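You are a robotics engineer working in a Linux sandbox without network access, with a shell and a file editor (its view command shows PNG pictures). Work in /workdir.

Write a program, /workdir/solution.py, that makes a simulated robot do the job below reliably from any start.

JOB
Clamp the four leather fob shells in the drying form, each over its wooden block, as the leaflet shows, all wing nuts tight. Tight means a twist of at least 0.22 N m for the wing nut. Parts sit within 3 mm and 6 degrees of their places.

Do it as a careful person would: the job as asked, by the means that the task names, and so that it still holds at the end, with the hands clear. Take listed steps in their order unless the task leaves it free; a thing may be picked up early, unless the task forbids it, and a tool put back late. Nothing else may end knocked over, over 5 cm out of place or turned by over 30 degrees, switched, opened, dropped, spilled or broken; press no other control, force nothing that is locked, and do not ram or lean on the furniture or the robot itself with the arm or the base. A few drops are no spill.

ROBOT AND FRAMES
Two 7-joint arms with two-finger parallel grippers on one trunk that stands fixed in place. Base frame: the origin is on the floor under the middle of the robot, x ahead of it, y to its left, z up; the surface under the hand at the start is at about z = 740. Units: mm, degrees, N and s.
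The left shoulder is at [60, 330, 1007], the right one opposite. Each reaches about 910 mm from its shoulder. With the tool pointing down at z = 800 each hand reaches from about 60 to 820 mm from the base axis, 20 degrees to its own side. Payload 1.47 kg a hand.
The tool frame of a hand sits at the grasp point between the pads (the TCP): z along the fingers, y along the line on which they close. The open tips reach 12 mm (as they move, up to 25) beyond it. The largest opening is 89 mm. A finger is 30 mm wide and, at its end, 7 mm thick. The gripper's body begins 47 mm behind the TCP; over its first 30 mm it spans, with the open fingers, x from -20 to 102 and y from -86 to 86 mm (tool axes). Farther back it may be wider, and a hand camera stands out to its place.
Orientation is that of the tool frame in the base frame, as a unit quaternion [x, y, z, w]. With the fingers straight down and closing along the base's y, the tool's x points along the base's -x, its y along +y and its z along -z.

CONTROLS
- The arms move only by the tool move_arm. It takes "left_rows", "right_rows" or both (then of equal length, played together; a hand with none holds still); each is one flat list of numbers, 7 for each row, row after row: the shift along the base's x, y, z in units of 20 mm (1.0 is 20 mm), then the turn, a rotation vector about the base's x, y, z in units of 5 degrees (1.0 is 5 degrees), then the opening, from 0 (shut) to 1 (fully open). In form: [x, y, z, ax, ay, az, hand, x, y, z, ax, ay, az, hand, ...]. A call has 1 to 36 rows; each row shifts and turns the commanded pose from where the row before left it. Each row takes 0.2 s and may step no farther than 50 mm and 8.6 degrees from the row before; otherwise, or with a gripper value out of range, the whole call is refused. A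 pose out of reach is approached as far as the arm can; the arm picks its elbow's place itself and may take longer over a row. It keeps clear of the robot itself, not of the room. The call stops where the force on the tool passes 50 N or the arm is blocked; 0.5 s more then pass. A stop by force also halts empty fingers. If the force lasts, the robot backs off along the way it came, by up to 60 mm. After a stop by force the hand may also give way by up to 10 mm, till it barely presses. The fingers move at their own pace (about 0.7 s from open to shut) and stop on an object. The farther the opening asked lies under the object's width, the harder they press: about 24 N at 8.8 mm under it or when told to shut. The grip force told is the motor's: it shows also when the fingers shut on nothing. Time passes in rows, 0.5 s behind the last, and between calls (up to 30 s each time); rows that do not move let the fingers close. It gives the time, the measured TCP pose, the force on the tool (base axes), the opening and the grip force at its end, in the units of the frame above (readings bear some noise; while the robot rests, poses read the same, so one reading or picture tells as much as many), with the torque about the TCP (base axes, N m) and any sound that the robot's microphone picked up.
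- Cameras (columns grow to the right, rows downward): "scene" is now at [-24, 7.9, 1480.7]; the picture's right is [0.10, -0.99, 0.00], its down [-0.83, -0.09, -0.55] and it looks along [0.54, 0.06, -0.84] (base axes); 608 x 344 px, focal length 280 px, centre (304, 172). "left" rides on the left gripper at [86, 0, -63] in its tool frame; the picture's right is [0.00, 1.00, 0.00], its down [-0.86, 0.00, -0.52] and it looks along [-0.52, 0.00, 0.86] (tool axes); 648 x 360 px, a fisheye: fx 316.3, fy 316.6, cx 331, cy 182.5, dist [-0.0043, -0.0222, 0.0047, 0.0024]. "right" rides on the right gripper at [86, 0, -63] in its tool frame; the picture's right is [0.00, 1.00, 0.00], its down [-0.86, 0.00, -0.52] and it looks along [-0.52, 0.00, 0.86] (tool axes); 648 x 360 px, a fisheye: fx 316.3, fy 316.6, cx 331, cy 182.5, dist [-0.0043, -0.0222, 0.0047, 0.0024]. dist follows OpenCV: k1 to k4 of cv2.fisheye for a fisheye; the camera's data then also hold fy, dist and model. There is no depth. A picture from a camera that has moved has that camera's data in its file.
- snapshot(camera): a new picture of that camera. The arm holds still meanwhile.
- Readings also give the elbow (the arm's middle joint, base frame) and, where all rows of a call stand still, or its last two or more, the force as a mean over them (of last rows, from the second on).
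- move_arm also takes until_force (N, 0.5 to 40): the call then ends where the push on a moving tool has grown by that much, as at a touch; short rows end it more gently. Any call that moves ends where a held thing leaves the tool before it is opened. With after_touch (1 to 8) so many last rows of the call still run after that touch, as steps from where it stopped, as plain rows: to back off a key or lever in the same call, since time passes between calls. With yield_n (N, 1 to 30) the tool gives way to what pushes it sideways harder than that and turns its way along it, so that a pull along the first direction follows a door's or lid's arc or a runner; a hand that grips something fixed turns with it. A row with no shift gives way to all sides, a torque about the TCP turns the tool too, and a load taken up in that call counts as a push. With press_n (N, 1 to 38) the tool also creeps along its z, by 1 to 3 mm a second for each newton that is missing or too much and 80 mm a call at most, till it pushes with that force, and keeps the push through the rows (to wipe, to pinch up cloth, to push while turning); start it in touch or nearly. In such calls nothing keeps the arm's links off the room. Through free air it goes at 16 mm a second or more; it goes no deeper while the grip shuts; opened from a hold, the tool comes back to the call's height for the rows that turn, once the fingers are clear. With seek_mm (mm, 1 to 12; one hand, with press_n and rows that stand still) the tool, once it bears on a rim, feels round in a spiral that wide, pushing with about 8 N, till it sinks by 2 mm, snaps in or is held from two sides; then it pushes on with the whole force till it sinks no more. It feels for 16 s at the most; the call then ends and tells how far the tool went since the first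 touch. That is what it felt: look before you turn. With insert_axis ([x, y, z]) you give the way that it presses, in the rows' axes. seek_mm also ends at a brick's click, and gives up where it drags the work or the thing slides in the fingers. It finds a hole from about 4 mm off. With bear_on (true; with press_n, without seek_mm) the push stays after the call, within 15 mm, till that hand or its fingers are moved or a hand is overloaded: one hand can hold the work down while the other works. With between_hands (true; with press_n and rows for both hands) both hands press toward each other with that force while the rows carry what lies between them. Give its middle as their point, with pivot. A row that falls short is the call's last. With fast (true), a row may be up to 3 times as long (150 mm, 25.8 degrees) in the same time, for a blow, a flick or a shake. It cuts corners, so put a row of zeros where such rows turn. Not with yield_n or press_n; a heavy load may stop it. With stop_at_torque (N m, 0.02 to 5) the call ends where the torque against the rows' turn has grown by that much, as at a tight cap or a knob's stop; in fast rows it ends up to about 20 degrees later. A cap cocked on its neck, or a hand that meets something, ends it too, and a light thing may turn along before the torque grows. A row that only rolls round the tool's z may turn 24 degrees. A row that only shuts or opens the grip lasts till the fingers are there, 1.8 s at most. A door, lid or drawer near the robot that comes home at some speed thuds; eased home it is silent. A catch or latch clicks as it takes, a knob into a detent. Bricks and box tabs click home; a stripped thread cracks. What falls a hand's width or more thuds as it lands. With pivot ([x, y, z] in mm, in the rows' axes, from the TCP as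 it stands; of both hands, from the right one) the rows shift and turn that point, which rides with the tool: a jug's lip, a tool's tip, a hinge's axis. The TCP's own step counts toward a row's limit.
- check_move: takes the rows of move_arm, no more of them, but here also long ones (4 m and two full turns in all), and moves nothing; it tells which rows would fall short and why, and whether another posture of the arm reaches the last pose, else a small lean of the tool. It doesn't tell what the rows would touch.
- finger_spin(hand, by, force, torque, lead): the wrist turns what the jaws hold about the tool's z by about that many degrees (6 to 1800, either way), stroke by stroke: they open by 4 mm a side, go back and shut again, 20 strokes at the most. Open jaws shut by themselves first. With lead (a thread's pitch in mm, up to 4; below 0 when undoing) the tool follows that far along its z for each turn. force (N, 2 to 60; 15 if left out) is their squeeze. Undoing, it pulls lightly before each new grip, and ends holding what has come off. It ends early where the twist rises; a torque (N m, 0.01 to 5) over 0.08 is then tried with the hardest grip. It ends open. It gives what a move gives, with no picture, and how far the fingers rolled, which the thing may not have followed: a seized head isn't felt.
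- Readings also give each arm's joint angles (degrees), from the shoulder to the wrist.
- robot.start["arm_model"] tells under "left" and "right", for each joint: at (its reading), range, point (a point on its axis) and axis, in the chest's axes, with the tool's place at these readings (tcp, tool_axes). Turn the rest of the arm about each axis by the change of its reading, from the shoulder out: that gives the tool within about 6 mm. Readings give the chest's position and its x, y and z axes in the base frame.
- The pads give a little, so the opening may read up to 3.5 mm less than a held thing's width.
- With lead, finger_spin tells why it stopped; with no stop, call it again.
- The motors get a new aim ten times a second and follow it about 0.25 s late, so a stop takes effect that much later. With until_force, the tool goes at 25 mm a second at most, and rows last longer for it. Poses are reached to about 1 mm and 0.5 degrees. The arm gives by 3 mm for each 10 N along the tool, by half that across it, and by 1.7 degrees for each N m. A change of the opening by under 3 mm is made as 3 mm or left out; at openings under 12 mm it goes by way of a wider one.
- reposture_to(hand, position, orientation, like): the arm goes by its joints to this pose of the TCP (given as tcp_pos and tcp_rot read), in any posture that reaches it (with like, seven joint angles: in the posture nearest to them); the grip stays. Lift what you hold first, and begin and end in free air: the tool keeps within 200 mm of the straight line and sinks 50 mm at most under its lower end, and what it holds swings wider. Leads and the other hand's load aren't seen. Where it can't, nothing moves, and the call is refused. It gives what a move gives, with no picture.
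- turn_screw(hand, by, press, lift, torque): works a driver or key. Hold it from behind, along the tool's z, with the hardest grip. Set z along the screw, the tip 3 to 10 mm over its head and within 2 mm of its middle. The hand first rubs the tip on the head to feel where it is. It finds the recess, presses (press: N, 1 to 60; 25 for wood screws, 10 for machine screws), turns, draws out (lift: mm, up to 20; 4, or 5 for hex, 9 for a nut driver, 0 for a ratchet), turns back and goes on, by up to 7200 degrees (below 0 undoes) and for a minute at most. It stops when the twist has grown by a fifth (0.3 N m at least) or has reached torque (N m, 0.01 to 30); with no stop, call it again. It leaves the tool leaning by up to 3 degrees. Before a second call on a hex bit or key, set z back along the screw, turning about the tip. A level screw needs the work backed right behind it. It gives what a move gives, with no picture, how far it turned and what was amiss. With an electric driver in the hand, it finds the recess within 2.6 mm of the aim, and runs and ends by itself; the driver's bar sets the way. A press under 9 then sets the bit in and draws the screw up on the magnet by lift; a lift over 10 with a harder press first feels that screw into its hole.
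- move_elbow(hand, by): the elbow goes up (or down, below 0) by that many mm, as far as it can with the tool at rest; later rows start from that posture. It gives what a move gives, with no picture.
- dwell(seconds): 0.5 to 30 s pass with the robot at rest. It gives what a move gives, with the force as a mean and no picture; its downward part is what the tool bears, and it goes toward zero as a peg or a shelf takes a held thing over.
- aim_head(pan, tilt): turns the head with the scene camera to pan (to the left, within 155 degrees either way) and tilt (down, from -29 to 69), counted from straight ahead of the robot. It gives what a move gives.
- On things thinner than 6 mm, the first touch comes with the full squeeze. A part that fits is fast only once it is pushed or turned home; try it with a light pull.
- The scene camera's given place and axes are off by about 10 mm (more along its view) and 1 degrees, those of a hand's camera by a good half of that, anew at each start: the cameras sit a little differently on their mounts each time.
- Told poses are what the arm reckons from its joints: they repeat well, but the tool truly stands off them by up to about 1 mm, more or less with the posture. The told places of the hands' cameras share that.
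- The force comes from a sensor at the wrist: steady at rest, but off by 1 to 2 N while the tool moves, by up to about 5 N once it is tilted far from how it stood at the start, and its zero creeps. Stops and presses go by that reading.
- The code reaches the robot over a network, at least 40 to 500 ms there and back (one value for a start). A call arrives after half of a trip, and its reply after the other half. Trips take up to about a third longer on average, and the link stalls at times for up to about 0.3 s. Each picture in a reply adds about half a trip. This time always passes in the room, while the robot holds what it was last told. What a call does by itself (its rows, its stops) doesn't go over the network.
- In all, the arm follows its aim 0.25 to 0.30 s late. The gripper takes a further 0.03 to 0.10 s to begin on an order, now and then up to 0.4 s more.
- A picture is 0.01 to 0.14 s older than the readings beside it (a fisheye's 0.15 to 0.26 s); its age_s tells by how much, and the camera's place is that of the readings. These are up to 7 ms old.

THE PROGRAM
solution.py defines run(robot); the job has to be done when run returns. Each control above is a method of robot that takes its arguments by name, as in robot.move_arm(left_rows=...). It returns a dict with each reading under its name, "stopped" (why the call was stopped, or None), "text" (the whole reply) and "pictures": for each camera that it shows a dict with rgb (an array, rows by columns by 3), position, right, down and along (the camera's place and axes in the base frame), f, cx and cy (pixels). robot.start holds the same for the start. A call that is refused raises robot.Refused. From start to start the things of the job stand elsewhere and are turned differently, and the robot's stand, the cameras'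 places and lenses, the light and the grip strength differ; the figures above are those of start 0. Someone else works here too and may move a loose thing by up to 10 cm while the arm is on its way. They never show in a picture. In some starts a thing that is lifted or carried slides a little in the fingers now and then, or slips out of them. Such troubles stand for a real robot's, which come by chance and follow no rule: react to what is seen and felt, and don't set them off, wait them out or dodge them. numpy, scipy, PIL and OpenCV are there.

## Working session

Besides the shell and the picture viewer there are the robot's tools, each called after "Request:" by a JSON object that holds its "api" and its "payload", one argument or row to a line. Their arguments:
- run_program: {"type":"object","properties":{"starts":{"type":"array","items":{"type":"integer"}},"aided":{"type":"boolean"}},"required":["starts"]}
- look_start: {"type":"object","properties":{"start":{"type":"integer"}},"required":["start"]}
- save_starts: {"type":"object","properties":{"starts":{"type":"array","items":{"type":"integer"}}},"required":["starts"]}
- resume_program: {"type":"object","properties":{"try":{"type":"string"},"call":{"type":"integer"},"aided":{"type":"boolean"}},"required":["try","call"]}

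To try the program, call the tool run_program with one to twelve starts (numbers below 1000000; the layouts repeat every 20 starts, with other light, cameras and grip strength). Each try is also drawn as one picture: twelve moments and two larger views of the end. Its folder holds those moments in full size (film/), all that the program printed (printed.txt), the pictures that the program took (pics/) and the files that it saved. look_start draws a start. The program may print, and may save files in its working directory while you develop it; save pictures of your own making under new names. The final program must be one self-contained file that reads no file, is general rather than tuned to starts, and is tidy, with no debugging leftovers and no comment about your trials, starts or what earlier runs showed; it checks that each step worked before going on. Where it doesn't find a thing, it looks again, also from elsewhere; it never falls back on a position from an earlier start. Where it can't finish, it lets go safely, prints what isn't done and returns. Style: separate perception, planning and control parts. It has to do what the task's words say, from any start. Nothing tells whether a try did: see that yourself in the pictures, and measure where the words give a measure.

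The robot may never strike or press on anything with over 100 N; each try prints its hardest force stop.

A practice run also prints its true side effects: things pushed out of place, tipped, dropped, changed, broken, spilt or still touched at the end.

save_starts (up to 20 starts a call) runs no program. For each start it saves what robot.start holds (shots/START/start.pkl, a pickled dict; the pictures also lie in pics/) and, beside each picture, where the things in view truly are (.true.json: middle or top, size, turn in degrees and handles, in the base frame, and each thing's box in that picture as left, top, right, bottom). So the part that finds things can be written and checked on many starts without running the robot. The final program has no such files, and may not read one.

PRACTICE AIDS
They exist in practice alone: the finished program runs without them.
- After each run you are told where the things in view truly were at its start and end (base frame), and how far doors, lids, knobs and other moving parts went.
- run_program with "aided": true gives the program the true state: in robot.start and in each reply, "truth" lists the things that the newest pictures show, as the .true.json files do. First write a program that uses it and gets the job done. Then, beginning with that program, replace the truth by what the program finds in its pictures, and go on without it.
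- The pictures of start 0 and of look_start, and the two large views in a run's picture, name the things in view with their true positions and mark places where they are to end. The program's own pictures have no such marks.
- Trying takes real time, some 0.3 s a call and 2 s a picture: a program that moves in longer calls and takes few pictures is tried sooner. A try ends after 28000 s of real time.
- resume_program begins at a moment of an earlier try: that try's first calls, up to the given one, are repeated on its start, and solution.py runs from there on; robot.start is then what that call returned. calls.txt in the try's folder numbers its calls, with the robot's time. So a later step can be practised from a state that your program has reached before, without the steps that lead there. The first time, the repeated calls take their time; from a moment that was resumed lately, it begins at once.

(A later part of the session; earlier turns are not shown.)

Request:
{"api": "run_program", "payload": {
  "starts": [1017,1019,1052,1053,1034,143,141,205,149,142,1005,1014]
}}

```text
start 1017: the program ran to its end; ended at 1658 s after 988 calls; force stops 0; side effects: none; picture: runs/021_start1017/film.png
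truly, at the start (base frame, mm): drying form base middle [533.0, 81.0, 762.0], turned -89.0 degrees; oval form block middle [394.0, 310.0, 753.0], turned 84.0 degrees; square form block middle [292.0, 238.0, 751.0], turned -44.0 degrees; square form block middle [467.0, 310.0, 753.0], turned -88.0 degrees; oval form block middle [273.0, 321.0, 752.0], turned 154.0 degrees; oval leather shell middle [467.0, 425.0, 755.0], turned 90.0 degrees; square leather shell middle [540.0, 425.0, 755.0], turned -90.0 degrees; square leather shell middle [394.0, 425.0, 755.0], turned -90.0 degrees; oval leather shell middle [285.0, 456.0, 755.0], turned 176.0 degrees; clamp frame middle [327.0, 59.0, 759.0], turned -94.0 degrees; brass washer middle [334.0, -190.0, 756.0], turned 90.0 degrees; brass washer middle [398.0, -190.0, 756.0], turned 90.0 degrees; brass washer middle [462.0, -190.0, 756.0], turned 90.0 degrees; brass washer middle [526.0, -190.0, 756.0], turned 90.0 degrees; wing nut middle [450.0, -430.0, 748.0], turned 170.0 degrees; wing nut middle [398.0, -260.0, 757.0], turned 82.0 degrees
truly, at the end (base frame, mm): drying form base middle [532.0, 81.0, 762.0], turned -90.0 degrees; oval leather shell middle [566.0, 126.0, 764.0], turned 91.0 degrees; square leather shell middle [567.0, 35.0, 764.0], turned -90.0 degrees; square leather shell middle [498.0, 126.0, 764.0], turned -90.0 degrees; oval leather shell middle [499.0, 36.0, 764.0], turned -90.0 degrees; clamp frame middle [532.0, 81.0, 778.0], turned -90.0 degrees; brass washer middle [577.0, 189.0, 771.0], turned 143.0 degrees; brass washer middle [488.0, -27.0, 770.0], turned 107.0 degrees; brass washer middle [487.0, 189.0, 771.0], turned 134.0 degrees; brass washer middle [579.0, -27.0, 770.0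], turned 114.0 degrees; wing nut middle [576.0, 189.0, 784.0], turned 47.0 degrees; wing nut middle [488.0, -27.0, 783.0], turned -25.0 degrees; wing nut middle [486.0, 189.0, 784.0], turned 65.0 degrees; wing nut middle [578.0, -27.0, 783.0], turned 111.0 degrees; fob shell board middle [430.0, 370.0, 743.0], turned -90.0 degrees; wing nut board middle [430.0, -230.0, 748.0], turned -90.0 degrees
[987] The shells are clamped and all wing nuts are tight.

start 1019: the program ran to its end; ended at 1391 s after 941 calls; force stops 0; side effects: none; picture: runs/021_start1019/film.png
truly, at the start (base frame, mm): drying form base middle [587.0, 67.0, 762.0], turned -89.0 degrees; oval form block middle [438.0, 258.0, 753.0], turned -175.0 degrees; square form block middle [396.0, 534.0, 747.0], turned -41.0 degrees; square form block middle [517.0, 240.0, 751.0], turned 36.0 degrees; oval form block middle [692.0, 415.0, 747.0], turned 40.0 degrees; oval leather shell middle [516.0, 425.0, 755.0], turned 90.0 degrees; square leather shell middle [589.0, 425.0, 755.0], turned -90.0 degrees; square leather shell middle [443.0, 425.0, 755.0], turned -90.0 degrees; oval leather shell middle [332.0, 396.0, 755.0], turned -122.0 degrees; clamp frame middle [415.0, 51.0, 759.0], turned -93.0 degrees; brass washer middle [384.0, -190.0, 756.0], turned 90.0 degrees; brass washer middle [448.0, -190.0, 756.0], turned 90.0 degrees; brass washer middle [512.0, -190.0, 756.0], turned 90.0 degrees; brass washer middle [576.0, -190.0, 756.0], turned 90.0 degrees; wing nut middle [415.0, -113.0, 748.0], turned 163.0 degrees; wing nut middle [448.0, -260.0, 757.0], turned 82.0 degrees
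truly, at the end (base frame, mm): drying form base middle [585.0, 67.0, 762.0], turned -89.0 degrees; oval leather shell middle [620.0, 112.0, 764.0], turned 91.0 degrees; square leather shell middle [620.0, 22.0, 764.0], turned -90.0 degrees; square leather shell middle [552.0, 111.0, 764.0], turned -90.0 degrees; oval leather shell middle [552.0, 21.0, 764.0], turned -90.0 degrees; clamp frame middle [585.0, 67.0, 778.0], turned -90.0 degrees; brass washer middle [629.0, 176.0, 771.0], turned 127.0 degrees; brass washer middle [541.0, -41.0, 770.0], turned 106.0 degrees; brass washer middle [540.0, 175.0, 771.0], turned 124.0 degrees; brass washer middle [632.0, -40.0, 770.0], turned 106.0 degrees; wing nut middle [631.0, -40.0, 783.0], turned 54.0 degrees; wing nut middle [541.0, -41.0, 783.0], turned -24.0 degrees; wing nut middle [539.0, 175.0, 784.0], turned 79.0 degrees; wing nut middle [629.0, 176.0, 784.0], turned 25.0 degrees; fob shell board middle [480.0, 370.0, 743.0], turned -90.0 degrees; wing nut board middle [480.0, -229.0, 748.0], turned -90.0 degrees
[940] The shells are clamped and all wing nuts are tight.

start 1052: the program ran to its end; ended at 948 s after 502 calls; force stops 0; side effects: buffing cloth was pushed out of place; picture: runs/021_start1052/film.png
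truly, at the start (base frame, mm): drying form base middle [515.0, -102.0, 762.0], turned -96.0 degrees; oval form block middle [394.0, 91.0, 750.0], turned -174.0 degrees; square form block middle [539.0, 296.0, 753.0], turned 62.0 degrees; square form block middle [470.0, 91.0, 751.0], turned -147.0 degrees; oval form block middle [598.0, 183.0, 750.0], turned -50.0 degrees; oval leather shell middle [466.0, 275.0, 755.0], turned 90.0 degrees; square leather shell middle [706.0, 278.0, 749.0], turned -60.0 degrees; square leather shell middle [393.0, 275.0, 755.0], turned -90.0 degrees; oval leather shell middle [288.0, 302.0, 755.0], turned 123.0 degrees; clamp frame middle [345.0, -80.0, 759.0], turned -90.0 degrees; brass washer middle [334.0, -340.0, 756.0], turned 90.0 degrees; brass washer middle [398.0, -340.0, 756.0], turned 90.0 degrees; brass washer middle [462.0, -340.0, 756.0], turned 90.0 degrees; brass washer middle [526.0, -340.0, 756.0], turned 90.0 degrees; wing nut middle [602.0, -420.0, 748.0], turned 8.0 degrees; wing nut middle [398.0, -410.0, 757.0], turned 82.0 degrees
truly, at the end (base frame, mm): drying form base middle [515.0, -102.0, 762.0], turned -96.0 degrees; oval leather shell middle [554.0, -62.0, 765.0], turned 85.0 degrees; square leather shell middle [486.0, -55.0, 765.0], turned -97.0 degrees; square leather shell middle [545.0, -151.0, 765.0], turned -96.0 degrees; oval leather shell middle [477.0, -145.0, 765.0], turned -95.0 degrees; clamp frame middle [515.0, -103.0, 778.0], turned -96.0 degrees; brass washer middle [334.0, -340.0, 756.0], turned 90.0 degrees; brass washer middle [550.0, -214.0, 771.0], turned 106.0 degrees; brass washer middle [481.0, 10.0, 771.0], turned 122.0 degrees; brass washer middle [526.0, -340.0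, 756.0], turned 90.0 degrees; wing nut middle [602.0, -420.0, 748.0], turned 8.0 degrees; wing nut middle [398.0, -410.0, 757.0], turned 82.0 degrees; wing nut middle [462.0, -410.0, 757.0], turned 94.0 degrees; wing nut middle [329.0, -264.0, 748.0], turned 138.0 degrees; wing nut board middle [430.0, -380.0, 748.0], turned -90.0 degrees; fob shell board middle [430.0, 220.0, 743.0], turned -90.0 degrees
[316] Trying again, as the fingers closed to 0 mm, not 24 mm.
[348] Trying again, as the fingers closed to 3 mm, not 24 mm.
[360] Trying again, as the fingers closed to 3 mm, not 24 mm.
[373] Trying again, as the fingers closed to 6 mm, not 24 mm.
[384] Trying again, as something is under the fingers.
[394] Trying again, as something is under the fingers.
[405] Trying again, as the fingers closed to 11 mm, not 24 mm.
[416] Trying again, as something is under the fingers.
[429] Trying again, as the fingers closed to 4 mm, not 24 mm.
[442] Trying again, as the fingers closed to 3 mm, not 24 mm.
[456] Trying again, as the fingers closed to 4 mm, not 24 mm.
[469] Trying again, as the fingers closed to 2 mm, not 18 mm.
[481] Trying again, as the fingers closed to 4 mm, not 24 mm.
[494] Trying again, as the fingers closed to 0 mm, not 24 mm.
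[499] Stopping, as a washer could not be fitted.
[502] Not done: 2 of 4 washers not fitted.
[502] Not done: 4 of 4 wing nuts not fitted.
[502] Not done: 4 of 4 wing nuts not tightened.

start 1053: the program ran to its end; ended at 1796 s after 953 calls; force stops 0; side effects: none; picture: runs/021_start1053/film.png
truly, at the start (base frame, mm): drying form base middle [478.0, 56.0, 762.0], turned -95.0 degrees; oval form block middle [418.0, 237.0, 747.0], turned -179.0 degrees; square form block middle [411.0, 549.0, 747.0], turned -46.0 degrees; square form block middle [346.0, 292.0, 753.0], turned 161.0 degrees; oval form block middle [535.0, 271.0, 752.0], turned -169.0 degrees; oval leather shell middle [416.0, 425.0, 755.0], turned 90.0 degrees; square leather shell middle [591.0, 409.0, 749.0], turned -89.0 degrees; square leather shell middle [343.0, 425.0, 755.0], turned -90.0 degrees; oval leather shell middle [237.0, 444.0, 755.0], turned -32.0 degrees; clamp frame middle [295.0, 103.0, 759.0], turned -89.0 degrees; brass washer middle [284.0, -190.0, 756.0], turned 90.0 degrees; brass washer middle [348.0, -190.0, 756.0], turned 90.0 degrees; brass washer middle [412.0, -190.0, 756.0], turned 90.0 degrees; brass washer middle [476.0, -190.0, 756.0], turned 90.0 degrees; wing nut middle [462.0, -297.0, 754.0], turned 80.0 degrees; wing nut middle [348.0, -260.0, 757.0], turned 82.0 degrees
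truly, at the end (base frame, mm): drying form base middle [474.0, 53.0, 762.0], turned -96.0 degrees; oval leather shell middle [437.0, 12.0, 764.0], turned -96.0 degrees; square leather shell middle [505.0, 5.0, 764.0], turned -96.0 degrees; square leather shell middle [445.0, 101.0, 764.0], turned -96.0 degrees; oval leather shell middle [513.0, 95.0, 764.0], turned 83.0 degrees; clamp frame middle [475.0, 53.0, 778.0], turned -96.0 degrees; brass washer middle [530.0, 156.0, 771.0], turned 128.0 degrees; brass washer middle [419.0, -50.0, 770.0], turned 87.0 degrees; brass washer middle [441.0, 165.0, 771.0], turned 130.0 degrees; brass washer middle [509.0, -59.0, 770.0], turned 94.0 degrees; wing nut middle [419.0, -50.0, 783.0], turned 128.0 degrees; wing nut middle [440.0, 165.0, 784.0], turned 67.0 degrees; wing nut middle [508.0, -59.0, 783.0], turned 22.0 degrees; wing nut middle [530.0, 156.0, 784.0], turned -23.0 degrees; fob shell board middle [380.0, 369.0, 743.0], turned -88.0 degrees; wing nut board middle [380.0, -229.0, 748.0], turned -90.0 degrees
[165] Trying again, as the square shell slipped out of the fingers.
[511] Trying again, as the wing nut slipped out of the fingers.
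[952] The shells are clamped and all wing nuts are tight.

start 1034: the program ran to its end; ended at 1971 s after 950 calls; force stops 0; side effects: none; picture: runs/021_start1034/film.png
truly, at the start (base frame, mm): drying form base middle [613.0, 92.0, 762.0], turned -91.0 degrees; oval form block middle [481.0, 322.0, 753.0], turned 143.0 degrees; square form block middle [499.0, 589.0, 747.0], turned 133.0 degrees; square form block middle [570.0, 348.0, 753.0], turned -87.0 degrees; oval form block middle [670.0, 312.0, 753.0], turned 142.0 degrees; oval leather shell middle [568.0, 463.0, 755.0], turned 91.0 degrees; square leather shell middle [694.0, 434.0, 753.0], turned -135.0 degrees; square leather shell middle [495.0, 462.0, 755.0], turned -89.0 degrees; oval leather shell middle [407.0, 526.0, 754.0], turned -62.0 degrees; clamp frame middle [421.0, 93.0, 759.0], turned -89.0 degrees; brass washer middle [435.0, -140.0, 756.0], turned 89.0 degrees; brass washer middle [499.0, -141.0, 756.0], turned 89.0 degrees; brass washer middle [563.0, -142.0, 756.0], turned 89.0 degrees; brass washer middle [627.0, -143.0, 756.0], turned 89.0 degrees; wing nut middle [429.0, -313.0, 748.0], turned 138.0 degrees; wing nut middle [497.0, -211.0, 757.0], turned 81.0 degrees
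truly, at the end (base frame, mm): drying form base middle [610.0, 92.0, 762.0], turned -91.0 degrees; oval leather shell middle [577.0, 47.0, 764.0], turned -91.0 degrees; square leather shell middle [644.0, 46.0, 764.0], turned 89.0 degrees; square leather shell middle [578.0, 137.0, 764.0], turned -91.0 degrees; oval leather shell middle [646.0, 136.0, 764.0], turned 89.0 degrees; clamp frame middle [611.0, 92.0, 778.0], turned -91.0 degrees; brass washer middle [658.0, 199.0, 771.0], turned 135.0 degrees; brass washer middle [563.0, -15.0, 770.0], turned 101.0 degrees; brass washer middle [568.0, 201.0, 771.0], turned 120.0 degrees; brass washer middle [654.0, -17.0, 770.0], turned 94.0 degrees; wing nut middle [658.0, 199.0, 784.0], turned 46.0 degrees; wing nut middle [568.0, 201.0, 784.0], turned -42.0 degrees; wing nut middle [653.0, -17.0, 783.0], turned 17.0 degrees; wing nut middle [563.0, -15.0, 783.0], turned 38.0 degrees; fob shell board middle [533.0, 408.0, 743.0], turned -89.0 degrees; wing nut board middle [530.0, -181.0, 748.0], turned -91.0 degrees
[612] Trying again, as the right arm was stopped in row 5 (right hand): the arm was blocked (forearm on something outside); the commanded pose is now the measured one.
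[949] The shells are clamped and all wing nuts are tight.

start 143: the program ran to its end; ended at 1445 s after 930 calls; force stops 0; side effects: none; picture: runs/021_start143/film.png
truly, at the start (base frame, mm): drying form base middle [590.0, 53.0, 762.0], turned -89.0 degrees; oval form block middle [457.0, 236.0, 751.0], turned 171.0 degrees; square form block middle [424.0, 320.0, 753.0], turned -20.0 degrees; square form block middle [525.0, 306.0, 753.0], turned -85.0 degrees; oval form block middle [593.0, 284.0, 753.0], turned 152.0 degrees; oval leather shell middle [518.0, 421.0, 755.0], turned 93.0 degrees; square leather shell middle [715.0, 415.0, 749.0], turned 8.0 degrees; square leather shell middle [445.0, 417.0, 755.0], turned -87.0 degrees; oval leather shell middle [373.0, 413.0, 755.0], turned -87.0 degrees; clamp frame middle [381.0, 60.0, 759.0], turned -84.0 degrees; brass washer middle [384.0, -190.0, 756.0], turned 90.0 degrees; brass washer middle [448.0, -190.0, 756.0], turned 90.0 degrees; brass washer middle [512.0, -190.0, 756.0], turned 90.0 degrees; brass washer middle [576.0, -190.0, 756.0], turned 90.0 degrees; wing nut middle [440.0, -343.0, 748.0], turned -121.0 degrees; wing nut middle [448.0, -260.0, 757.0], turned 82.0 degrees
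truly, at the end (base frame, mm): drying form base middle [588.0, 52.0, 762.0], turned -89.0 degrees; oval leather shell middle [621.0, 98.0, 764.0], turned 91.0 degrees; square leather shell middle [623.0, 8.0, 764.0], turned -89.0 degrees; square leather shell middle [554.0, 97.0, 764.0], turned -89.0 degrees; oval leather shell middle [555.0, 8.0, 764.0], turned -88.0 degrees; clamp frame middle [589.0, 53.0, 778.0], turned -89.0 degrees; brass washer middle [632.0, 162.0, 771.0], turned -143.0 degrees; brass washer middle [546.0, -56.0, 770.0], turned 102.0 degrees; brass washer middle [541.0, 160.0, 771.0], turned 135.0 degrees; brass washer middle [636.0, -54.0, 770.0], turned 106.0 degrees; wing nut middle [631.0, 161.0, 784.0], turned 109.0 degrees; wing nut middle [635.0, -55.0, 783.0], turned -7.0 degrees; wing nut middle [545.0, -56.0, 783.0], turned 12.0 degrees; wing nut middle [541.0, 160.0, 784.0], turned 16.0 degrees; wing nut board middle [481.0, -229.0, 748.0], turned -90.0 degrees; fob shell board middle [485.0, 364.0, 743.0], turned -87.0 degrees
[515] Trying again, as something is under the fingers.
[928] The shells are clamped and all wing nuts are tight.

start 141: the program ran to its end; ended at 1756 s after 944 calls; force stops 0; side effects: none; picture: runs/021_start141/film.png
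truly, at the start (base frame, mm): drying form base middle [480.0, -104.0, 762.0], turned -86.0 degrees; oval form block middle [343.0, 160.0, 753.0], turned 84.0 degrees; square form block middle [280.0, 101.0, 752.0], turned -82.0 degrees; square form block middle [420.0, 121.0, 753.0], turned 32.0 degrees; oval form block middle [538.0, 115.0, 752.0], turned 178.0 degrees; oval leather shell middle [416.0, 275.0, 755.0], turned 90.0 degrees; square leather shell middle [489.0, 275.0, 755.0], turned -90.0 degrees; square leather shell middle [343.0, 275.0, 755.0], turned -90.0 degrees; oval leather shell middle [269.0, 241.0, 755.0], turned 91.0 degrees; clamp frame middle [285.0, -88.0, 759.0], turned -94.0 degrees; brass washer middle [284.0, -340.0, 756.0], turned 90.0 degrees; brass washer middle [348.0, -340.0, 756.0], turned 90.0 degrees; brass washer middle [412.0, -340.0, 756.0], turned 90.0 degrees; brass washer middle [476.0, -340.0, 756.0], turned 90.0 degrees; wing nut middle [396.0, -518.0, 748.0], turned -151.0 degrees; wing nut middle [348.0, -410.0, 757.0], turned 82.0 degrees
truly, at the end (base frame, mm): drying form base middle [477.0, -104.0, 762.0], turned -86.0 degrees; oval leather shell middle [508.0, -56.0, 764.0], turned 95.0 degrees; square leather shell middle [514.0, -146.0, 764.0], turned -85.0 degrees; square leather shell middle [440.0, -62.0, 764.0], turned -85.0 degrees; oval leather shell middle [447.0, -152.0, 764.0], turned -85.0 degrees; clamp frame middle [478.0, -104.0, 778.0], turned -85.0 degrees; brass washer middle [514.0, 7.0, 771.0], turned 139.0 degrees; brass washer middle [441.0, -215.0, 770.0], turned 107.0 degrees; brass washer middle [424.0, 0.0, 771.0], turned 120.0 degrees; brass washer middle [531.0, -208.0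, 770.0], turned 105.0 degrees; wing nut middle [441.0, -215.0, 783.0], turned 49.0 degrees; wing nut middle [424.0, 0.0, 784.0], turned 103.0 degrees; wing nut middle [530.0, -208.0, 783.0], turned 23.0 degrees; wing nut middle [513.0, 7.0, 784.0], turned -9.0 degrees; wing nut board middle [380.0, -380.0, 748.0], turned -90.0 degrees; yellow duster middle [591.0, 434.0, 750.0], its own corners [[732.0, 357.0, 741.0], [666.0, 542.0, 741.0], [487.0, 536.0, 743.0], [481.0, 360.0, 741.0]], 58% lying open
[942] The shells are clamped and all wing nuts are tight.

start 205: the program ran to its end; ended at 1735 s after 997 calls; force stops 0; side effects: none; picture: runs/021_start205/film.png
truly, at the start (base frame, mm): drying form base middle [679.0, -20.0, 762.0], turned -97.0 degrees; oval form block middle [551.0, 196.0, 753.0], turned 34.0 degrees; square form block middle [452.0, 142.0, 751.0], turned 143.0 degrees; square form block middle [634.0, 181.0, 753.0], turned -149.0 degrees; oval form block middle [721.0, 226.0, 753.0], turned 34.0 degrees; oval leather shell middle [616.0, 325.0, 755.0], turned 90.0 degrees; square leather shell middle [728.0, 322.0, 755.0], turned -75.0 degrees; square leather shell middle [543.0, 325.0, 755.0], turned -90.0 degrees; oval leather shell middle [428.0, 339.0, 754.0], turned 35.0 degrees; clamp frame middle [488.0, -33.0, 759.0], turned -94.0 degrees; brass washer middle [484.0, -290.0, 756.0], turned 90.0 degrees; brass washer middle [548.0, -290.0, 756.0], turned 90.0 degrees; brass washer middle [612.0, -290.0, 756.0], turned 90.0 degrees; brass washer middle [676.0, -290.0, 756.0], turned 90.0 degrees; wing nut middle [438.0, -370.0, 747.0], turned -55.0 degrees; wing nut middle [548.0, -360.0, 757.0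], turned 82.0 degrees
truly, at the end (base frame, mm): drying form base middle [647.0, -17.0, 762.0], turned -97.0 degrees; oval leather shell middle [609.0, -58.0, 764.0], turned -98.0 degrees; square leather shell middle [676.0, -66.0, 764.0], turned -97.0 degrees; square leather shell middle [620.0, 32.0, 764.0], turned -98.0 degrees; oval leather shell middle [687.0, 24.0, 764.0], turned 83.0 degrees; clamp frame middle [648.0, -17.0, 778.0], turned -97.0 degrees; brass washer middle [706.0, 85.0, 771.0], turned 67.0 degrees; brass washer middle [590.0, -118.0, 770.0], turned 97.0 degrees; brass washer middle [616.0, 96.0, 771.0], turned 96.0 degrees; brass washer middle [679.0, -129.0, 770.0], turned 95.0 degrees; wing nut middle [706.0, 85.0, 784.0], turned -112.0 degrees; wing nut middle [589.0, -118.0, 783.0], turned 2.0 degrees; wing nut middle [616.0, 96.0, 784.0], turned 92.0 degrees; wing nut middle [678.0, -130.0, 783.0], turned -78.0 degrees; fob shell board middle [580.0, 270.0, 743.0], turned -90.0 degrees; wing nut board middle [581.0, -329.0, 748.0], turned -90.0 degrees
[582] Trying again, as the wing nut slipped out of the fingers.
[996] The shells are clamped and all wing nuts are tight.

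start 149: the program ran to its end; ended at 1048 s after 645 calls; force stops 5, the hardest at 130 N; side effects: none; picture: runs/021_start149/film.png
truly, at the start (base frame, mm): drying form base middle [543.0, 68.0, 762.0], turned -84.0 degrees; oval form block middle [382.0, 245.0, 752.0], turned -82.0 degrees; square form block middle [301.0, 278.0, 753.0], turned 174.0 degrees; square form block middle [478.0, 290.0, 753.0], turned 2.0 degrees; oval form block middle [568.0, 261.0, 753.0], turned 101.0 degrees; oval leather shell middle [466.0, 425.0, 755.0], turned 90.0 degrees; square leather shell middle [645.0, 369.0, 749.0], turned 62.0 degrees; square leather shell middle [393.0, 425.0, 755.0], turned -90.0 degrees; oval leather shell middle [293.0, 384.0, 755.0], turned 41.0 degrees; clamp frame middle [331.0, 48.0, 759.0], turned -89.0 degrees; brass washer middle [334.0, -190.0, 756.0], turned 90.0 degrees; brass washer middle [398.0, -190.0, 756.0], turned 90.0 degrees; brass washer middle [462.0, -190.0, 756.0], turned 90.0 degrees; brass washer middle [526.0, -190.0, 756.0], turned 90.0 degrees; wing nut middle [391.0, -370.0, 748.0], turned -118.0 degrees; wing nut middle [398.0, -260.0, 757.0], turned 82.0 degrees
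truly, at the end (base frame, mm): drying form base middle [553.0, 68.0, 762.0], turned -80.0 degrees; oval leather shell middle [579.0, 119.0, 765.0], turned 99.0 degrees; square leather shell middle [595.0, 30.0, 765.0], turned -79.0 degrees; square leather shell middle [512.0, 107.0, 765.0], turned -80.0 degrees; oval leather shell middle [528.0, 18.0, 765.0], turned -78.0 degrees; clamp frame middle [554.0, 68.0, 778.0], turned -80.0 degrees; brass washer middle [472.0, -33.0, 742.0], turned 141.0 degrees; brass washer middle [528.0, -46.0, 771.0], turned 144.0 degrees; brass washer middle [491.0, 167.0, 771.0], turned 65.0 degrees; brass washer middle [591.0, -82.0, 742.0], turned 160.0 degrees; wing nut middle [391.0, -370.0, 748.0], turned -118.0 degrees; wing nut middle [388.0, -260.0, 757.0], turned 83.0 degrees; wing nut middle [452.0, -259.0, 757.0], turned 95.0 degrees; wing nut middle [340.0, -113.0, 748.0], turned 81.0 degrees; fob shell board middle [430.0, 370.0, 743.0], turned -90.0 degrees; wing nut board middle [419.0, -230.0, 748.0], turned -89.0 degrees
[67] Trying again, as the oval block slipped out of the fingers.
[107] Trying again, as the square block slipped out of the fingers.
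[130] Trying again, as the oval block slipped out of the fingers.
[194] Trying again, as the oval shell slipped out of the fingers.
[219] Trying again, as the square shell slipped out of the fingers.
[294] Trying again, as the frame slipped out of the fingers.
[370] Trying again, as the washer slipped out of the fingers.
[407] Trying again, as the fingers closed to 0 mm, not 24 mm.
[426] Trying again, as the washer slipped out of the fingers.
[456] Trying again, as the fingers closed to 0 mm, not 24 mm.
[472] Trying again, as the right arm was stopped in row 2 (right hand): the force on the tool passed its limit at 78 N (the readings are from after the stop); the commanded pose is now the measured one.
[498] Trying again, as the fingers closed to 0 mm, not 24 mm.
[512] Trying again, as the left arm was stopped in row 2 (left hand): the force on the tool passed its limit at 130 N (the readings are from after the stop); the commanded pose is now the measured one.
[529] Trying again, as something is under the fingers.
[544] Trying again, as something is under the fingers.
[560] Trying again, as something is under the fingers.
[581] Trying again, as the left arm was stopped in row 2 (left hand): the force on the tool passed its limit at 50 N (the readings are from after the stop); the commanded pose is now the measured one.
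[594] Trying again, as something is under the fingers.
[608] Trying again, as the fingers closed to 0 mm, not 24 mm.
[619] Trying again, as the left arm was stopped in row 13 (left hand): the force on the tool passed its limit at 50 N (the readings are from after the stop); the commanded pose is now the measured one.
[631] Trying again, as the left arm was stopped in row 2 (left hand): the force on the tool passed its limit at 50 N (the readings are from after the stop); the commanded pose is now the measured one.
[643] Stopping, as a washer could not be fitted.
[645] Not done: 1 of 4 washers not fitted.
[645] Not done: 4 of 4 wing nuts not fitted.
[645] Not done: 4 of 4 wing nuts not tightened.

start 142: the program ran to its end; ended at 644 s after 364 calls; force stops 0; side effects: none; picture: runs/021_start142/film.png
truly, at the start (base frame, mm): drying form base middle [476.0, 31.0, 762.0], turned -84.0 degrees; oval form block middle [398.0, 295.0, 753.0], turned 99.0 degrees; square form block middle [233.0, 320.0, 753.0], turned -124.0 degrees; square form block middle [332.0, 242.0, 751.0], turned 169.0 degrees; oval form block middle [488.0, 246.0, 752.0], turned 114.0 degrees; oval leather shell middle [416.0, 425.0, 755.0], turned 90.0 degrees; square leather shell middle [514.0, 446.0, 755.0], turned 95.0 degrees; square leather shell middle [343.0, 425.0, 755.0], turned -90.0 degrees; oval leather shell middle [270.0, 425.0, 755.0], turned -90.0 degrees; clamp frame middle [288.0, 44.0, 759.0], turned -83.0 degrees; brass washer middle [284.0, -190.0, 756.0], turned 90.0 degrees; brass washer middle [348.0, -190.0, 756.0], turned 90.0 degrees; brass washer middle [412.0, -190.0, 756.0], turned 90.0 degrees; brass washer middle [476.0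, -190.0, 756.0], turned 90.0 degrees; wing nut middle [488.0, -271.0, 754.0], turned 75.0 degrees; wing nut middle [348.0, -260.0, 757.0], turned 82.0 degrees
truly, at the end (base frame, mm): drying form base middle [476.0, 31.0, 762.0], turned -84.0 degrees; oval form block middle [606.0, 371.0, 747.0], turned -137.0 degrees; square form block middle [233.0, 320.0, 753.0], turned -124.0 degrees; square form block middle [514.0, -10.0, 763.0], turned 95.0 degrees; oval form block middle [447.0, -17.0, 763.0], turned -84.0 degrees; oval leather shell middle [416.0, 425.0, 755.0], turned 90.0 degrees; square leather shell middle [514.0, 446.0, 755.0], turned 95.0 degrees; square leather shell middle [343.0, 425.0, 755.0], turned -90.0 degrees; oval leather shell middle [270.0, 425.0, 755.0], turned -90.0 degrees; clamp frame middle [290.0, 44.0, 759.0], turned -83.0 degrees; brass washer middle [284.0, -190.0, 756.0], turned 90.0 degrees; brass washer middle [348.0, -190.0, 756.0], turned 90.0 degrees; brass washer middle [412.0, -190.0, 756.0], turned 90.0 degrees; brass washer middle [476.0, -190.0, 756.0], turned 90.0 degrees; wing nut middle [488.0, -271.0, 754.0], turned 75.0 degrees; wing nut middle [348.0, -260.0, 757.0], turned 82.0 degrees
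[63] Trying again, as the oval block slipped out of the fingers.
[81] Trying again, as the oval block slipped out of the fingers.
[138] Trying again, as the oval block slipped out of the fingers.
[362] Stopping, as a oval block could not be fitted.
[364] Not done: 2 of 4 blocks not fitted.
[364] Not done: 4 of 4 shells not fitted.
[364] Not done: 1 of 1 frame not fitted.
[364] Not done: 4 of 4 washers not fitted.
[364] Not done: 4 of 4 wing nuts not fitted.
[364] Not done: 4 of 4 wing nuts not tightened.

start 1005: the program ran to its end; ended at 1434 s after 651 calls; force stops 0; side effects: none; picture: runs/021_start1005/film.png
truly, at the start (base frame, mm): drying form base middle [679.0, -20.0, 762.0], turned -97.0 degrees; oval form block middle [551.0, 196.0, 753.0], turned 34.0 degrees; square form block middle [452.0, 142.0, 751.0], turned 143.0 degrees; square form block middle [634.0, 181.0, 753.0], turned -149.0 degrees; oval form block middle [721.0, 226.0, 753.0], turned 34.0 degrees; oval leather shell middle [616.0, 325.0, 755.0], turned 90.0 degrees; square leather shell middle [728.0, 322.0, 755.0], turned -75.0 degrees; square leather shell middle [543.0, 325.0, 755.0], turned -90.0 degrees; oval leather shell middle [428.0, 339.0, 754.0], turned 35.0 degrees; clamp frame middle [488.0, -33.0, 759.0], turned -94.0 degrees; brass washer middle [484.0, -290.0, 756.0], turned 90.0 degrees; brass washer middle [548.0, -290.0, 756.0], turned 90.0 degrees; brass washer middle [612.0, -290.0, 756.0], turned 90.0 degrees; brass washer middle [676.0, -290.0, 756.0], turned 90.0 degrees; wing nut middle [438.0, -370.0, 747.0], turned -55.0 degrees; wing nut middle [548.0, -360.0, 757.0], turned 82.0 degrees
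truly, at the end (base frame, mm): drying form base middle [656.0, -18.0, 762.0], turned -97.0 degrees; oval leather shell middle [617.0, -59.0, 765.0], turned -97.0 degrees; square leather shell middle [684.0, -66.0, 765.0], turned -97.0 degrees; square leather shell middle [626.0, 31.0, 765.0], turned -97.0 degrees; oval leather shell middle [695.0, 23.0, 765.0], turned 83.0 degrees; clamp frame middle [655.0, -17.0, 778.0], turned -97.0 degrees; brass washer middle [714.0, 84.0, 771.0], turned -173.0 degrees; brass washer middle [598.0, -119.0, 771.0], turned -135.0 degrees; brass washer middle [687.0, -130.0, 771.0], turned 100.0 degrees; brass washer middle [624.0, 95.0, 771.0], turned 130.0 degrees; wing nut middle [598.0, -120.0, 791.0], turned 23.0 degrees; wing nut middle [624.0, 95.0, 791.0], turned 53.0 degrees; wing nut middle [687.0, -130.0, 791.0], turned 113.0 degrees; fob shell board middle [580.0, 270.0, 743.0], turned -90.0 degrees; wing nut board middle [581.0, -329.0, 748.0], turned -90.0 degrees
[98] Trying again, as the square block slipped out of the fingers.
[199] Trying again, as the square shell slipped out of the fingers.
[226] Trying again, as the oval shell slipped out of the fingers.
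[247] Trying again, as the form was not seen.
[307] Trying again, as the frame slipped out of the fingers.
[450] Trying again, as the washer slipped out of the fingers.
[541] Trying again, as the wing nut slipped out of the fingers.
[649] The shells are clamped and all wing nuts are tight.
[651] Not done: 4 of 4 wing nuts not tightened.

start 1014: the program ran to its end; ended at 1225 s after 769 calls; force stops 0; side effects: none; picture: runs/021_start1014/film.png
truly, at the start (base frame, mm): drying form base middle [613.0, 92.0, 762.0], turned -91.0 degrees; oval form block middle [481.0, 322.0, 753.0], turned 143.0 degrees; square form block middle [499.0, 589.0, 747.0], turned 133.0 degrees; square form block middle [570.0, 348.0, 753.0], turned -87.0 degrees; oval form block middle [670.0, 312.0, 753.0], turned 142.0 degrees; oval leather shell middle [568.0, 463.0, 755.0], turned 91.0 degrees; square leather shell middle [694.0, 434.0, 753.0], turned -135.0 degrees; square leather shell middle [495.0, 462.0, 755.0], turned -89.0 degrees; oval leather shell middle [407.0, 526.0, 754.0], turned -62.0 degrees; clamp frame middle [421.0, 93.0, 759.0], turned -89.0 degrees; brass washer middle [435.0, -140.0, 756.0], turned 89.0 degrees; brass washer middle [499.0, -141.0, 756.0], turned 89.0 degrees; brass washer middle [563.0, -142.0, 756.0], turned 89.0 degrees; brass washer middle [627.0, -143.0, 756.0], turned 89.0 degrees; wing nut middle [429.0, -313.0, 748.0], turned 138.0 degrees; wing nut middle [497.0, -211.0, 757.0], turned 81.0 degrees
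truly, at the end (base frame, mm): drying form base middle [612.0, 92.0, 762.0], turned -91.0 degrees; oval leather shell middle [578.0, 49.0, 765.0], turned -91.0 degrees; square leather shell middle [647.0, 47.0, 765.0], turned 89.0 degrees; square leather shell middle [580.0, 137.0, 765.0], turned -90.0 degrees; oval leather shell middle [648.0, 136.0, 765.0], turned 89.0 degrees; clamp frame middle [613.0, 92.0, 778.0], turned -91.0 degrees; brass washer middle [575.0, 94.0, 771.0], turned 140.0 degrees; brass washer middle [569.0, 201.0, 771.0], turned 126.0 degrees; brass washer middle [655.0, -17.0, 771.0], turned 89.0 degrees; brass washer middle [566.0, -14.0, 771.0], turned 119.0 degrees; wing nut middle [429.0, -313.0, 748.0], turned 138.0 degrees; wing nut middle [483.0, -219.0, 757.0], turned 80.0 degrees; wing nut middle [547.0, -221.0, 757.0], turned 92.0 degrees; wing nut middle [599.0, -262.0, 754.0], turned -80.0 degrees; fob shell board middle [533.0, 408.0, 743.0], turned -89.0 degrees; wing nut board middle [518.0, -189.0, 748.0], turned -92.0 degrees
[71] Trying again, as the oval block slipped out of the fingers.
[144] Trying again, as the square block slipped out of the fingers.
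[208] Trying again, as the oval shell slipped out of the fingers.
[311] Trying again, as the square shell slipped out of the fingers.
[348] Trying again, as the frame slipped out of the fingers.
[386] Trying again, as the washer slipped out of the fingers.
[419] Trying again, as the washer slipped out of the fingers.
[431] Trying again, as the fingers closed to 0 mm, not 24 mm.
[465] Trying again, as something is under the fingers.
[477] Trying again, as something is under the fingers.
[491] Trying again, as the washer slipped out of the fingers.
[509] Trying again, as the washer slipped out of the fingers.
[549] Trying again, as the washer slipped out of the fingers.
[574] Trying again, as the fingers closed to 0 mm, not 24 mm.
[588] Trying again, as the fingers closed to 0 mm, not 24 mm.
[604] Trying again, as the fingers closed to 0 mm, not 24 mm.
[618] Trying again, as the fingers closed to 0 mm, not 24 mm.
[632] Trying again, as the fingers closed to 0 mm, not 24 mm.
[660] Trying again, as the fingers closed to 0 mm, not 24 mm.
[676] Trying again, as the fingers closed to 0 mm, not 24 mm.
[693] Trying again, as the fingers closed to 0 mm, not 24 mm.
[711] Trying again, as the fingers closed to 0 mm, not 24 mm.
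[727] Trying again, as the fingers closed to 0 mm, not 24 mm.
[744] Trying again, as the fingers closed to 0 mm, not 24 mm.
[760] Trying again, as the fingers closed to 0 mm, not 24 mm.
[767] Stopping, as a washer could not be fitted.
[769] Not done: 1 of 4 washers not fitted.
[769] Not done: 4 of 4 wing nuts not fitted.
[769] Not done: 4 of 4 wing nuts not tightened.
```

```bash
cd /workdir; grep -n "spot\|identify washer\|grasp\|PRINT\|== install washer" runs/021_start1052/log.txt | cut -c1-330 | awk 'NR<=6 || /washer|PRINT/' | head -40
```

```text
36:[25 56] spot washer [ 530. -340.  745.] t6 m0.89; wing nut [ 605. -420.  745.] t90 m0.84; wing nut [ 326. -264.  744.] t94 m0.84; wing nut [ 399. -410.  756.] t1 m0.83; wing nut [ 463. -411.  753.] t9 m0.80
40:[27 62] spot washer [ 462. -338.  750.] t5 m0.91; washer [ 527. -337.  750.] t6 m0.85; wing nut [ 328. -265.  747.] t93 m0.85; washer [ 397. -335.  745.] t2 m0.84; wing nut [ 398. -409.  751.] t7 m0.82; wing nut [ 604. -418.  745.] t93 m0.81; wing nut [ 463. -409.  752.] t6 m0.80
45:[29 68] spot washer [ 462. -335.  749.] t10 m0.91; wing nut [ 397. -410.  755.] t1 m0.89; washer [ 527. -334.  748.] t8 m0.89; wing nut [ 462. -408.  753.] t1 m0.86; washer [ 397. -333.  747.] t3 m0.68; wing nut [ 333. -341.  757.] t10 m0.49
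75:[48 116] spot oval block [598. 184. 749.] t7 m0.95; square block [469.  92. 751.] t10 m0.93; oval block [393.  91. 750.] t12 m0.91; square shell [702. 278. 752.] t2 m0.70; wing nut [229.  11. 752.] t124 m0.45
80:[50 121] spot oval block [598. 183. 749.] t8 m0.95; square block [470.  90. 750.] t7 m0.94; oval block [393.  90. 750.] t11 m0.90; square block [538. 297. 753.] t1 m0.85; square shell [706. 279. 749.] t1 m0.83; square shell [392. 275. 753.] t0 m0.81; oval shell [287. 301. 755.] t1 m0.79; wing nut [228. 197. 754.] t86 m0.60; o
85:[52 127] spot oval block [599. 181. 749.] t8 m0.95; square block [539. 296. 753.] t1 m0.88; square shell [393. 274. 753.] t1 m0.88; square shell [704. 279. 753.] t2 m0.85; oval shell [287. 301. 755.] t1 m0.72; oval shell [466. 273. 754.] t3 m0.63; wing nut [246. 276. 755.] t90 m0.55; wing nut [241. 322. 752.] t119 m0.50; wing
425:[226 408] == install washer [108.  45.] real 585
478:[256 472] spot washer [646. 376. 755.] t70 m0.78; washer [749. 363. 753.] t42 m0.70; washer [669. 374. 755.] t72 m0.63; washer [757. 387. 753.] t39 m0.57; washer [690. 383. 756.] t74 m0.56
490:[263 486] identify washer c[ 461.8 -334.9  748.6] yaw 17.8 tilt 10.3 q0.93 d0.95 v0.88 -> None 
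496:[266 496] spot washer [ 398. -340.  755.] t1 m0.84; washer [ 526. -339.  753.] t6 m0.81
504:[270 502] identify washer c[ 529.8 -340.4  745.2] yaw 20.6 tilt 6.3 q0.92 d0.93 v1.00 -> None 
509:[272 508] spot washer [ 462. -340.  756.] t4 m0.88
517:[276 513] identify washer c[ 396.9 -335.4  744.6] yaw 0.7 tilt 1.7 q0.86 d0.96 v1.00 -> washer c[ 398.1 -338.4  754.9] yaw 5.8 tilt 2.4 q0.81 d0.86 v1.00 
545:[291 537] == install washer [-108.  -45.] real 800
552:[295 542] identify washer c[ 461.5 -340.1  755.6] yaw 0.6 tilt 3.6 q0.88 d0.98 v1.00 -> washer c[ 461.5 -339.4  755.8] yaw -6.0 tilt 1.1 q0.84 d0.97 v1.00 
576:[307 560] == install washer [108. -45.] real 879
585:[312 568] identify washer c[646.2 376.3 755.3] yaw -6.0 tilt 69.6 q0.85 d0.80 v0.67 -> washer c[645.2 379.5 748.5] yaw -5.3 tilt 67.0 q0.70 d0.80 v1.00 
595:[316 579] PRINT Trying again, as the fingers closed to 0 mm, not 24 mm.
605:[321 588] spot washer [726. 512. 755.] t60 m0.73; washer [589. 449. 757.] t70 m0.71; washer [760. 346. 756.] t69 m0.64; washer [604. 442. 755.] t77 m0.64; washer [532. 498. 755.] t64 m0.63; washer [581. 390. 756.] t67 m0.61; washer [757. 397. 756.] t61 m0.60; washer [758. 411. 755.] t60 m0.56
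612:[325 594] identify washer c[749.3 363.4 753.2] yaw -76.1 tilt 41.6 q0.76 d0.80 v1.00 -> None 
616:[327 599] spot washer [676. 466. 756.] t70 m0.77; washer [614. 403. 755.] t72 m0.75; washer [584. 479. 755.] t70 m0.73; washer [662. 459. 756.] t67 m0.73; washer [596. 425. 756.] t71 m0.70; washer [705. 440. 755.] t76 m0.70; washer [644. 476. 755.] t71 m0.68; washer [573. 457. 755.] t74 m0.63
625:[332 607] identify washer c[613.8 403.4 754.6] yaw 166.6 tilt 71.6 q0.82 d0.80 v1.00 -> washer c[635.2 399.6 750.1] yaw 177.1 tilt 62.6 q0.65 d0.80 v1.00 
646:[345 635] identify washer c[647.9 201.6 742.4] yaw 110.7 tilt 0.0 q1.00 d1.00 v1.00 -> washer c[635.6 190.6 756.6] yaw -170.6 tilt 59.2 q0.63 d0.80 v1.00 
653:[348 648] PRINT Trying again, as the fingers closed to 3 mm, not 24 mm.
661:[352 653] spot washer [667. 214. 755.] t64 m0.74; washer [661. 291. 757.] t63 m0.67; washer [658. 247. 755.] t70 m0.65; washer [639. 197. 756.] t76 m0.64; washer [644. 140. 756.] t65 m0.62; washer [655. 205. 757.] t63 m0.59
669:[357 662] identify washer c[666.9 213.7 755.5] yaw -136.8 tilt 64.4 q0.80 d0.80 v1.00 -> washer c[649.4 221.8 763.6] yaw 87.4 tilt 63.9 q0.62 d0.80 v1.00 
676:[360 671] PRINT Trying again, as the fingers closed to 3 mm, not 24 mm.
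683:[364 677] spot washer [653. 196. 755.] t65 m0.76; washer [666. 215. 757.] t61 m0.69; washer [686. 245. 755.] t73 m0.68; washer [642. 165. 756.] t65 m0.65; washer [666. 258. 755.] t76 m0.62; washer [669. 124. 756.] t63 m0.58; washer [663. 284. 756.] t64 m0.49
690:[368 682] identify washer c[652.9 195.7 755.5] yaw -138.3 tilt 65.3 q0.83 d0.80 v1.00 -> washer c[648.1 187.2 749.9] yaw -112.9 tilt 61.5 q0.66 d0.80 v1.00 
701:[373 695] PRINT Trying again, as the fingers closed to 6 mm, not 24 mm.
712:[378 705] spot washer [671. 263. 755.] t70 m0.79; washer [639. 132. 755.] t72 m0.76; washer [638. 168. 756.] t71 m0.70; washer [663. 292. 755.] t72 m0.65; washer [663. 231. 754.] t74 m0.64; washer [612. 164. 758.] t62 m0.48; washer [630. 215. 756.] t62 m0.46
719:[382 710] identify washer c[638.7 131.8 755.1] yaw 132.6 tilt 71.9 q0.82 d0.80 v1.00 -> washer c[648.7 111.2 742. ] yaw 126.4 tilt 59.7 q0.64 d0.80 v1.00 
726:[384 716] PRINT Trying again, as something is under the fingers.
733:[388 722] spot washer [625. 197. 756.] t67 m0.75; washer [666. 216. 755.] t66 m0.70; washer [644. 244. 756.] t71 m0.63; washer [620. 218. 756.] t58 m0.57; washer [609. 165. 756.] t63 m0.53; washer [627. 182. 756.] t70 m0.49; washer [622. 153. 755.] t64 m0.49
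741:[392 727] identify washer c[638.3 168.1 755.7] yaw 163.6 tilt 70.6 q0.76 d0.80 v1.00 -> washer c[637.  165.1 744.2] yaw 173.6 tilt 59.4 q0.63 d0.80 v1.00 
747:[394 732] PRINT Trying again, as something is under the fingers.
754:[398 737] spot washer [671. 267. 756.] t64 m0.78; washer [653. 145. 756.] t67 m0.78; washer [645. 188. 754.] t66 m0.71; washer [651. 162. 755.] t68 m0.66; washer [637. 273. 755.] t75 m0.66; washer [745. 241. 756.] t69 m0.61; washer [610. 154. 754.] t69 m0.59; washer [712. 190. 756.] t72 m0.56; washer [666. 211. 756.] t74 m0.
762:[402 742] identify washer c[653.4 144.7 755.6] yaw -141.3 tilt 66.9 q0.84 d0.80 v1.00 -> washer c[651.5 139.  751.4] yaw -142.4 tilt 59.4 q0.58 d0.80 v1.00 
769:[405 750] PRINT Trying again, as the fingers closed to 11 mm, not 24 mm.
777:[409 757] spot washer [671. 267. 756.] t65 m0.75; washer [663. 233. 755.] t77 m0.70; washer [654. 144. 756.] t74 m0.62; washer [663. 212. 757.] t74 m0.60; washer [742. 245. 755.] t68 m0.59; washer [687. 116. 755.] t67 m0.51
```

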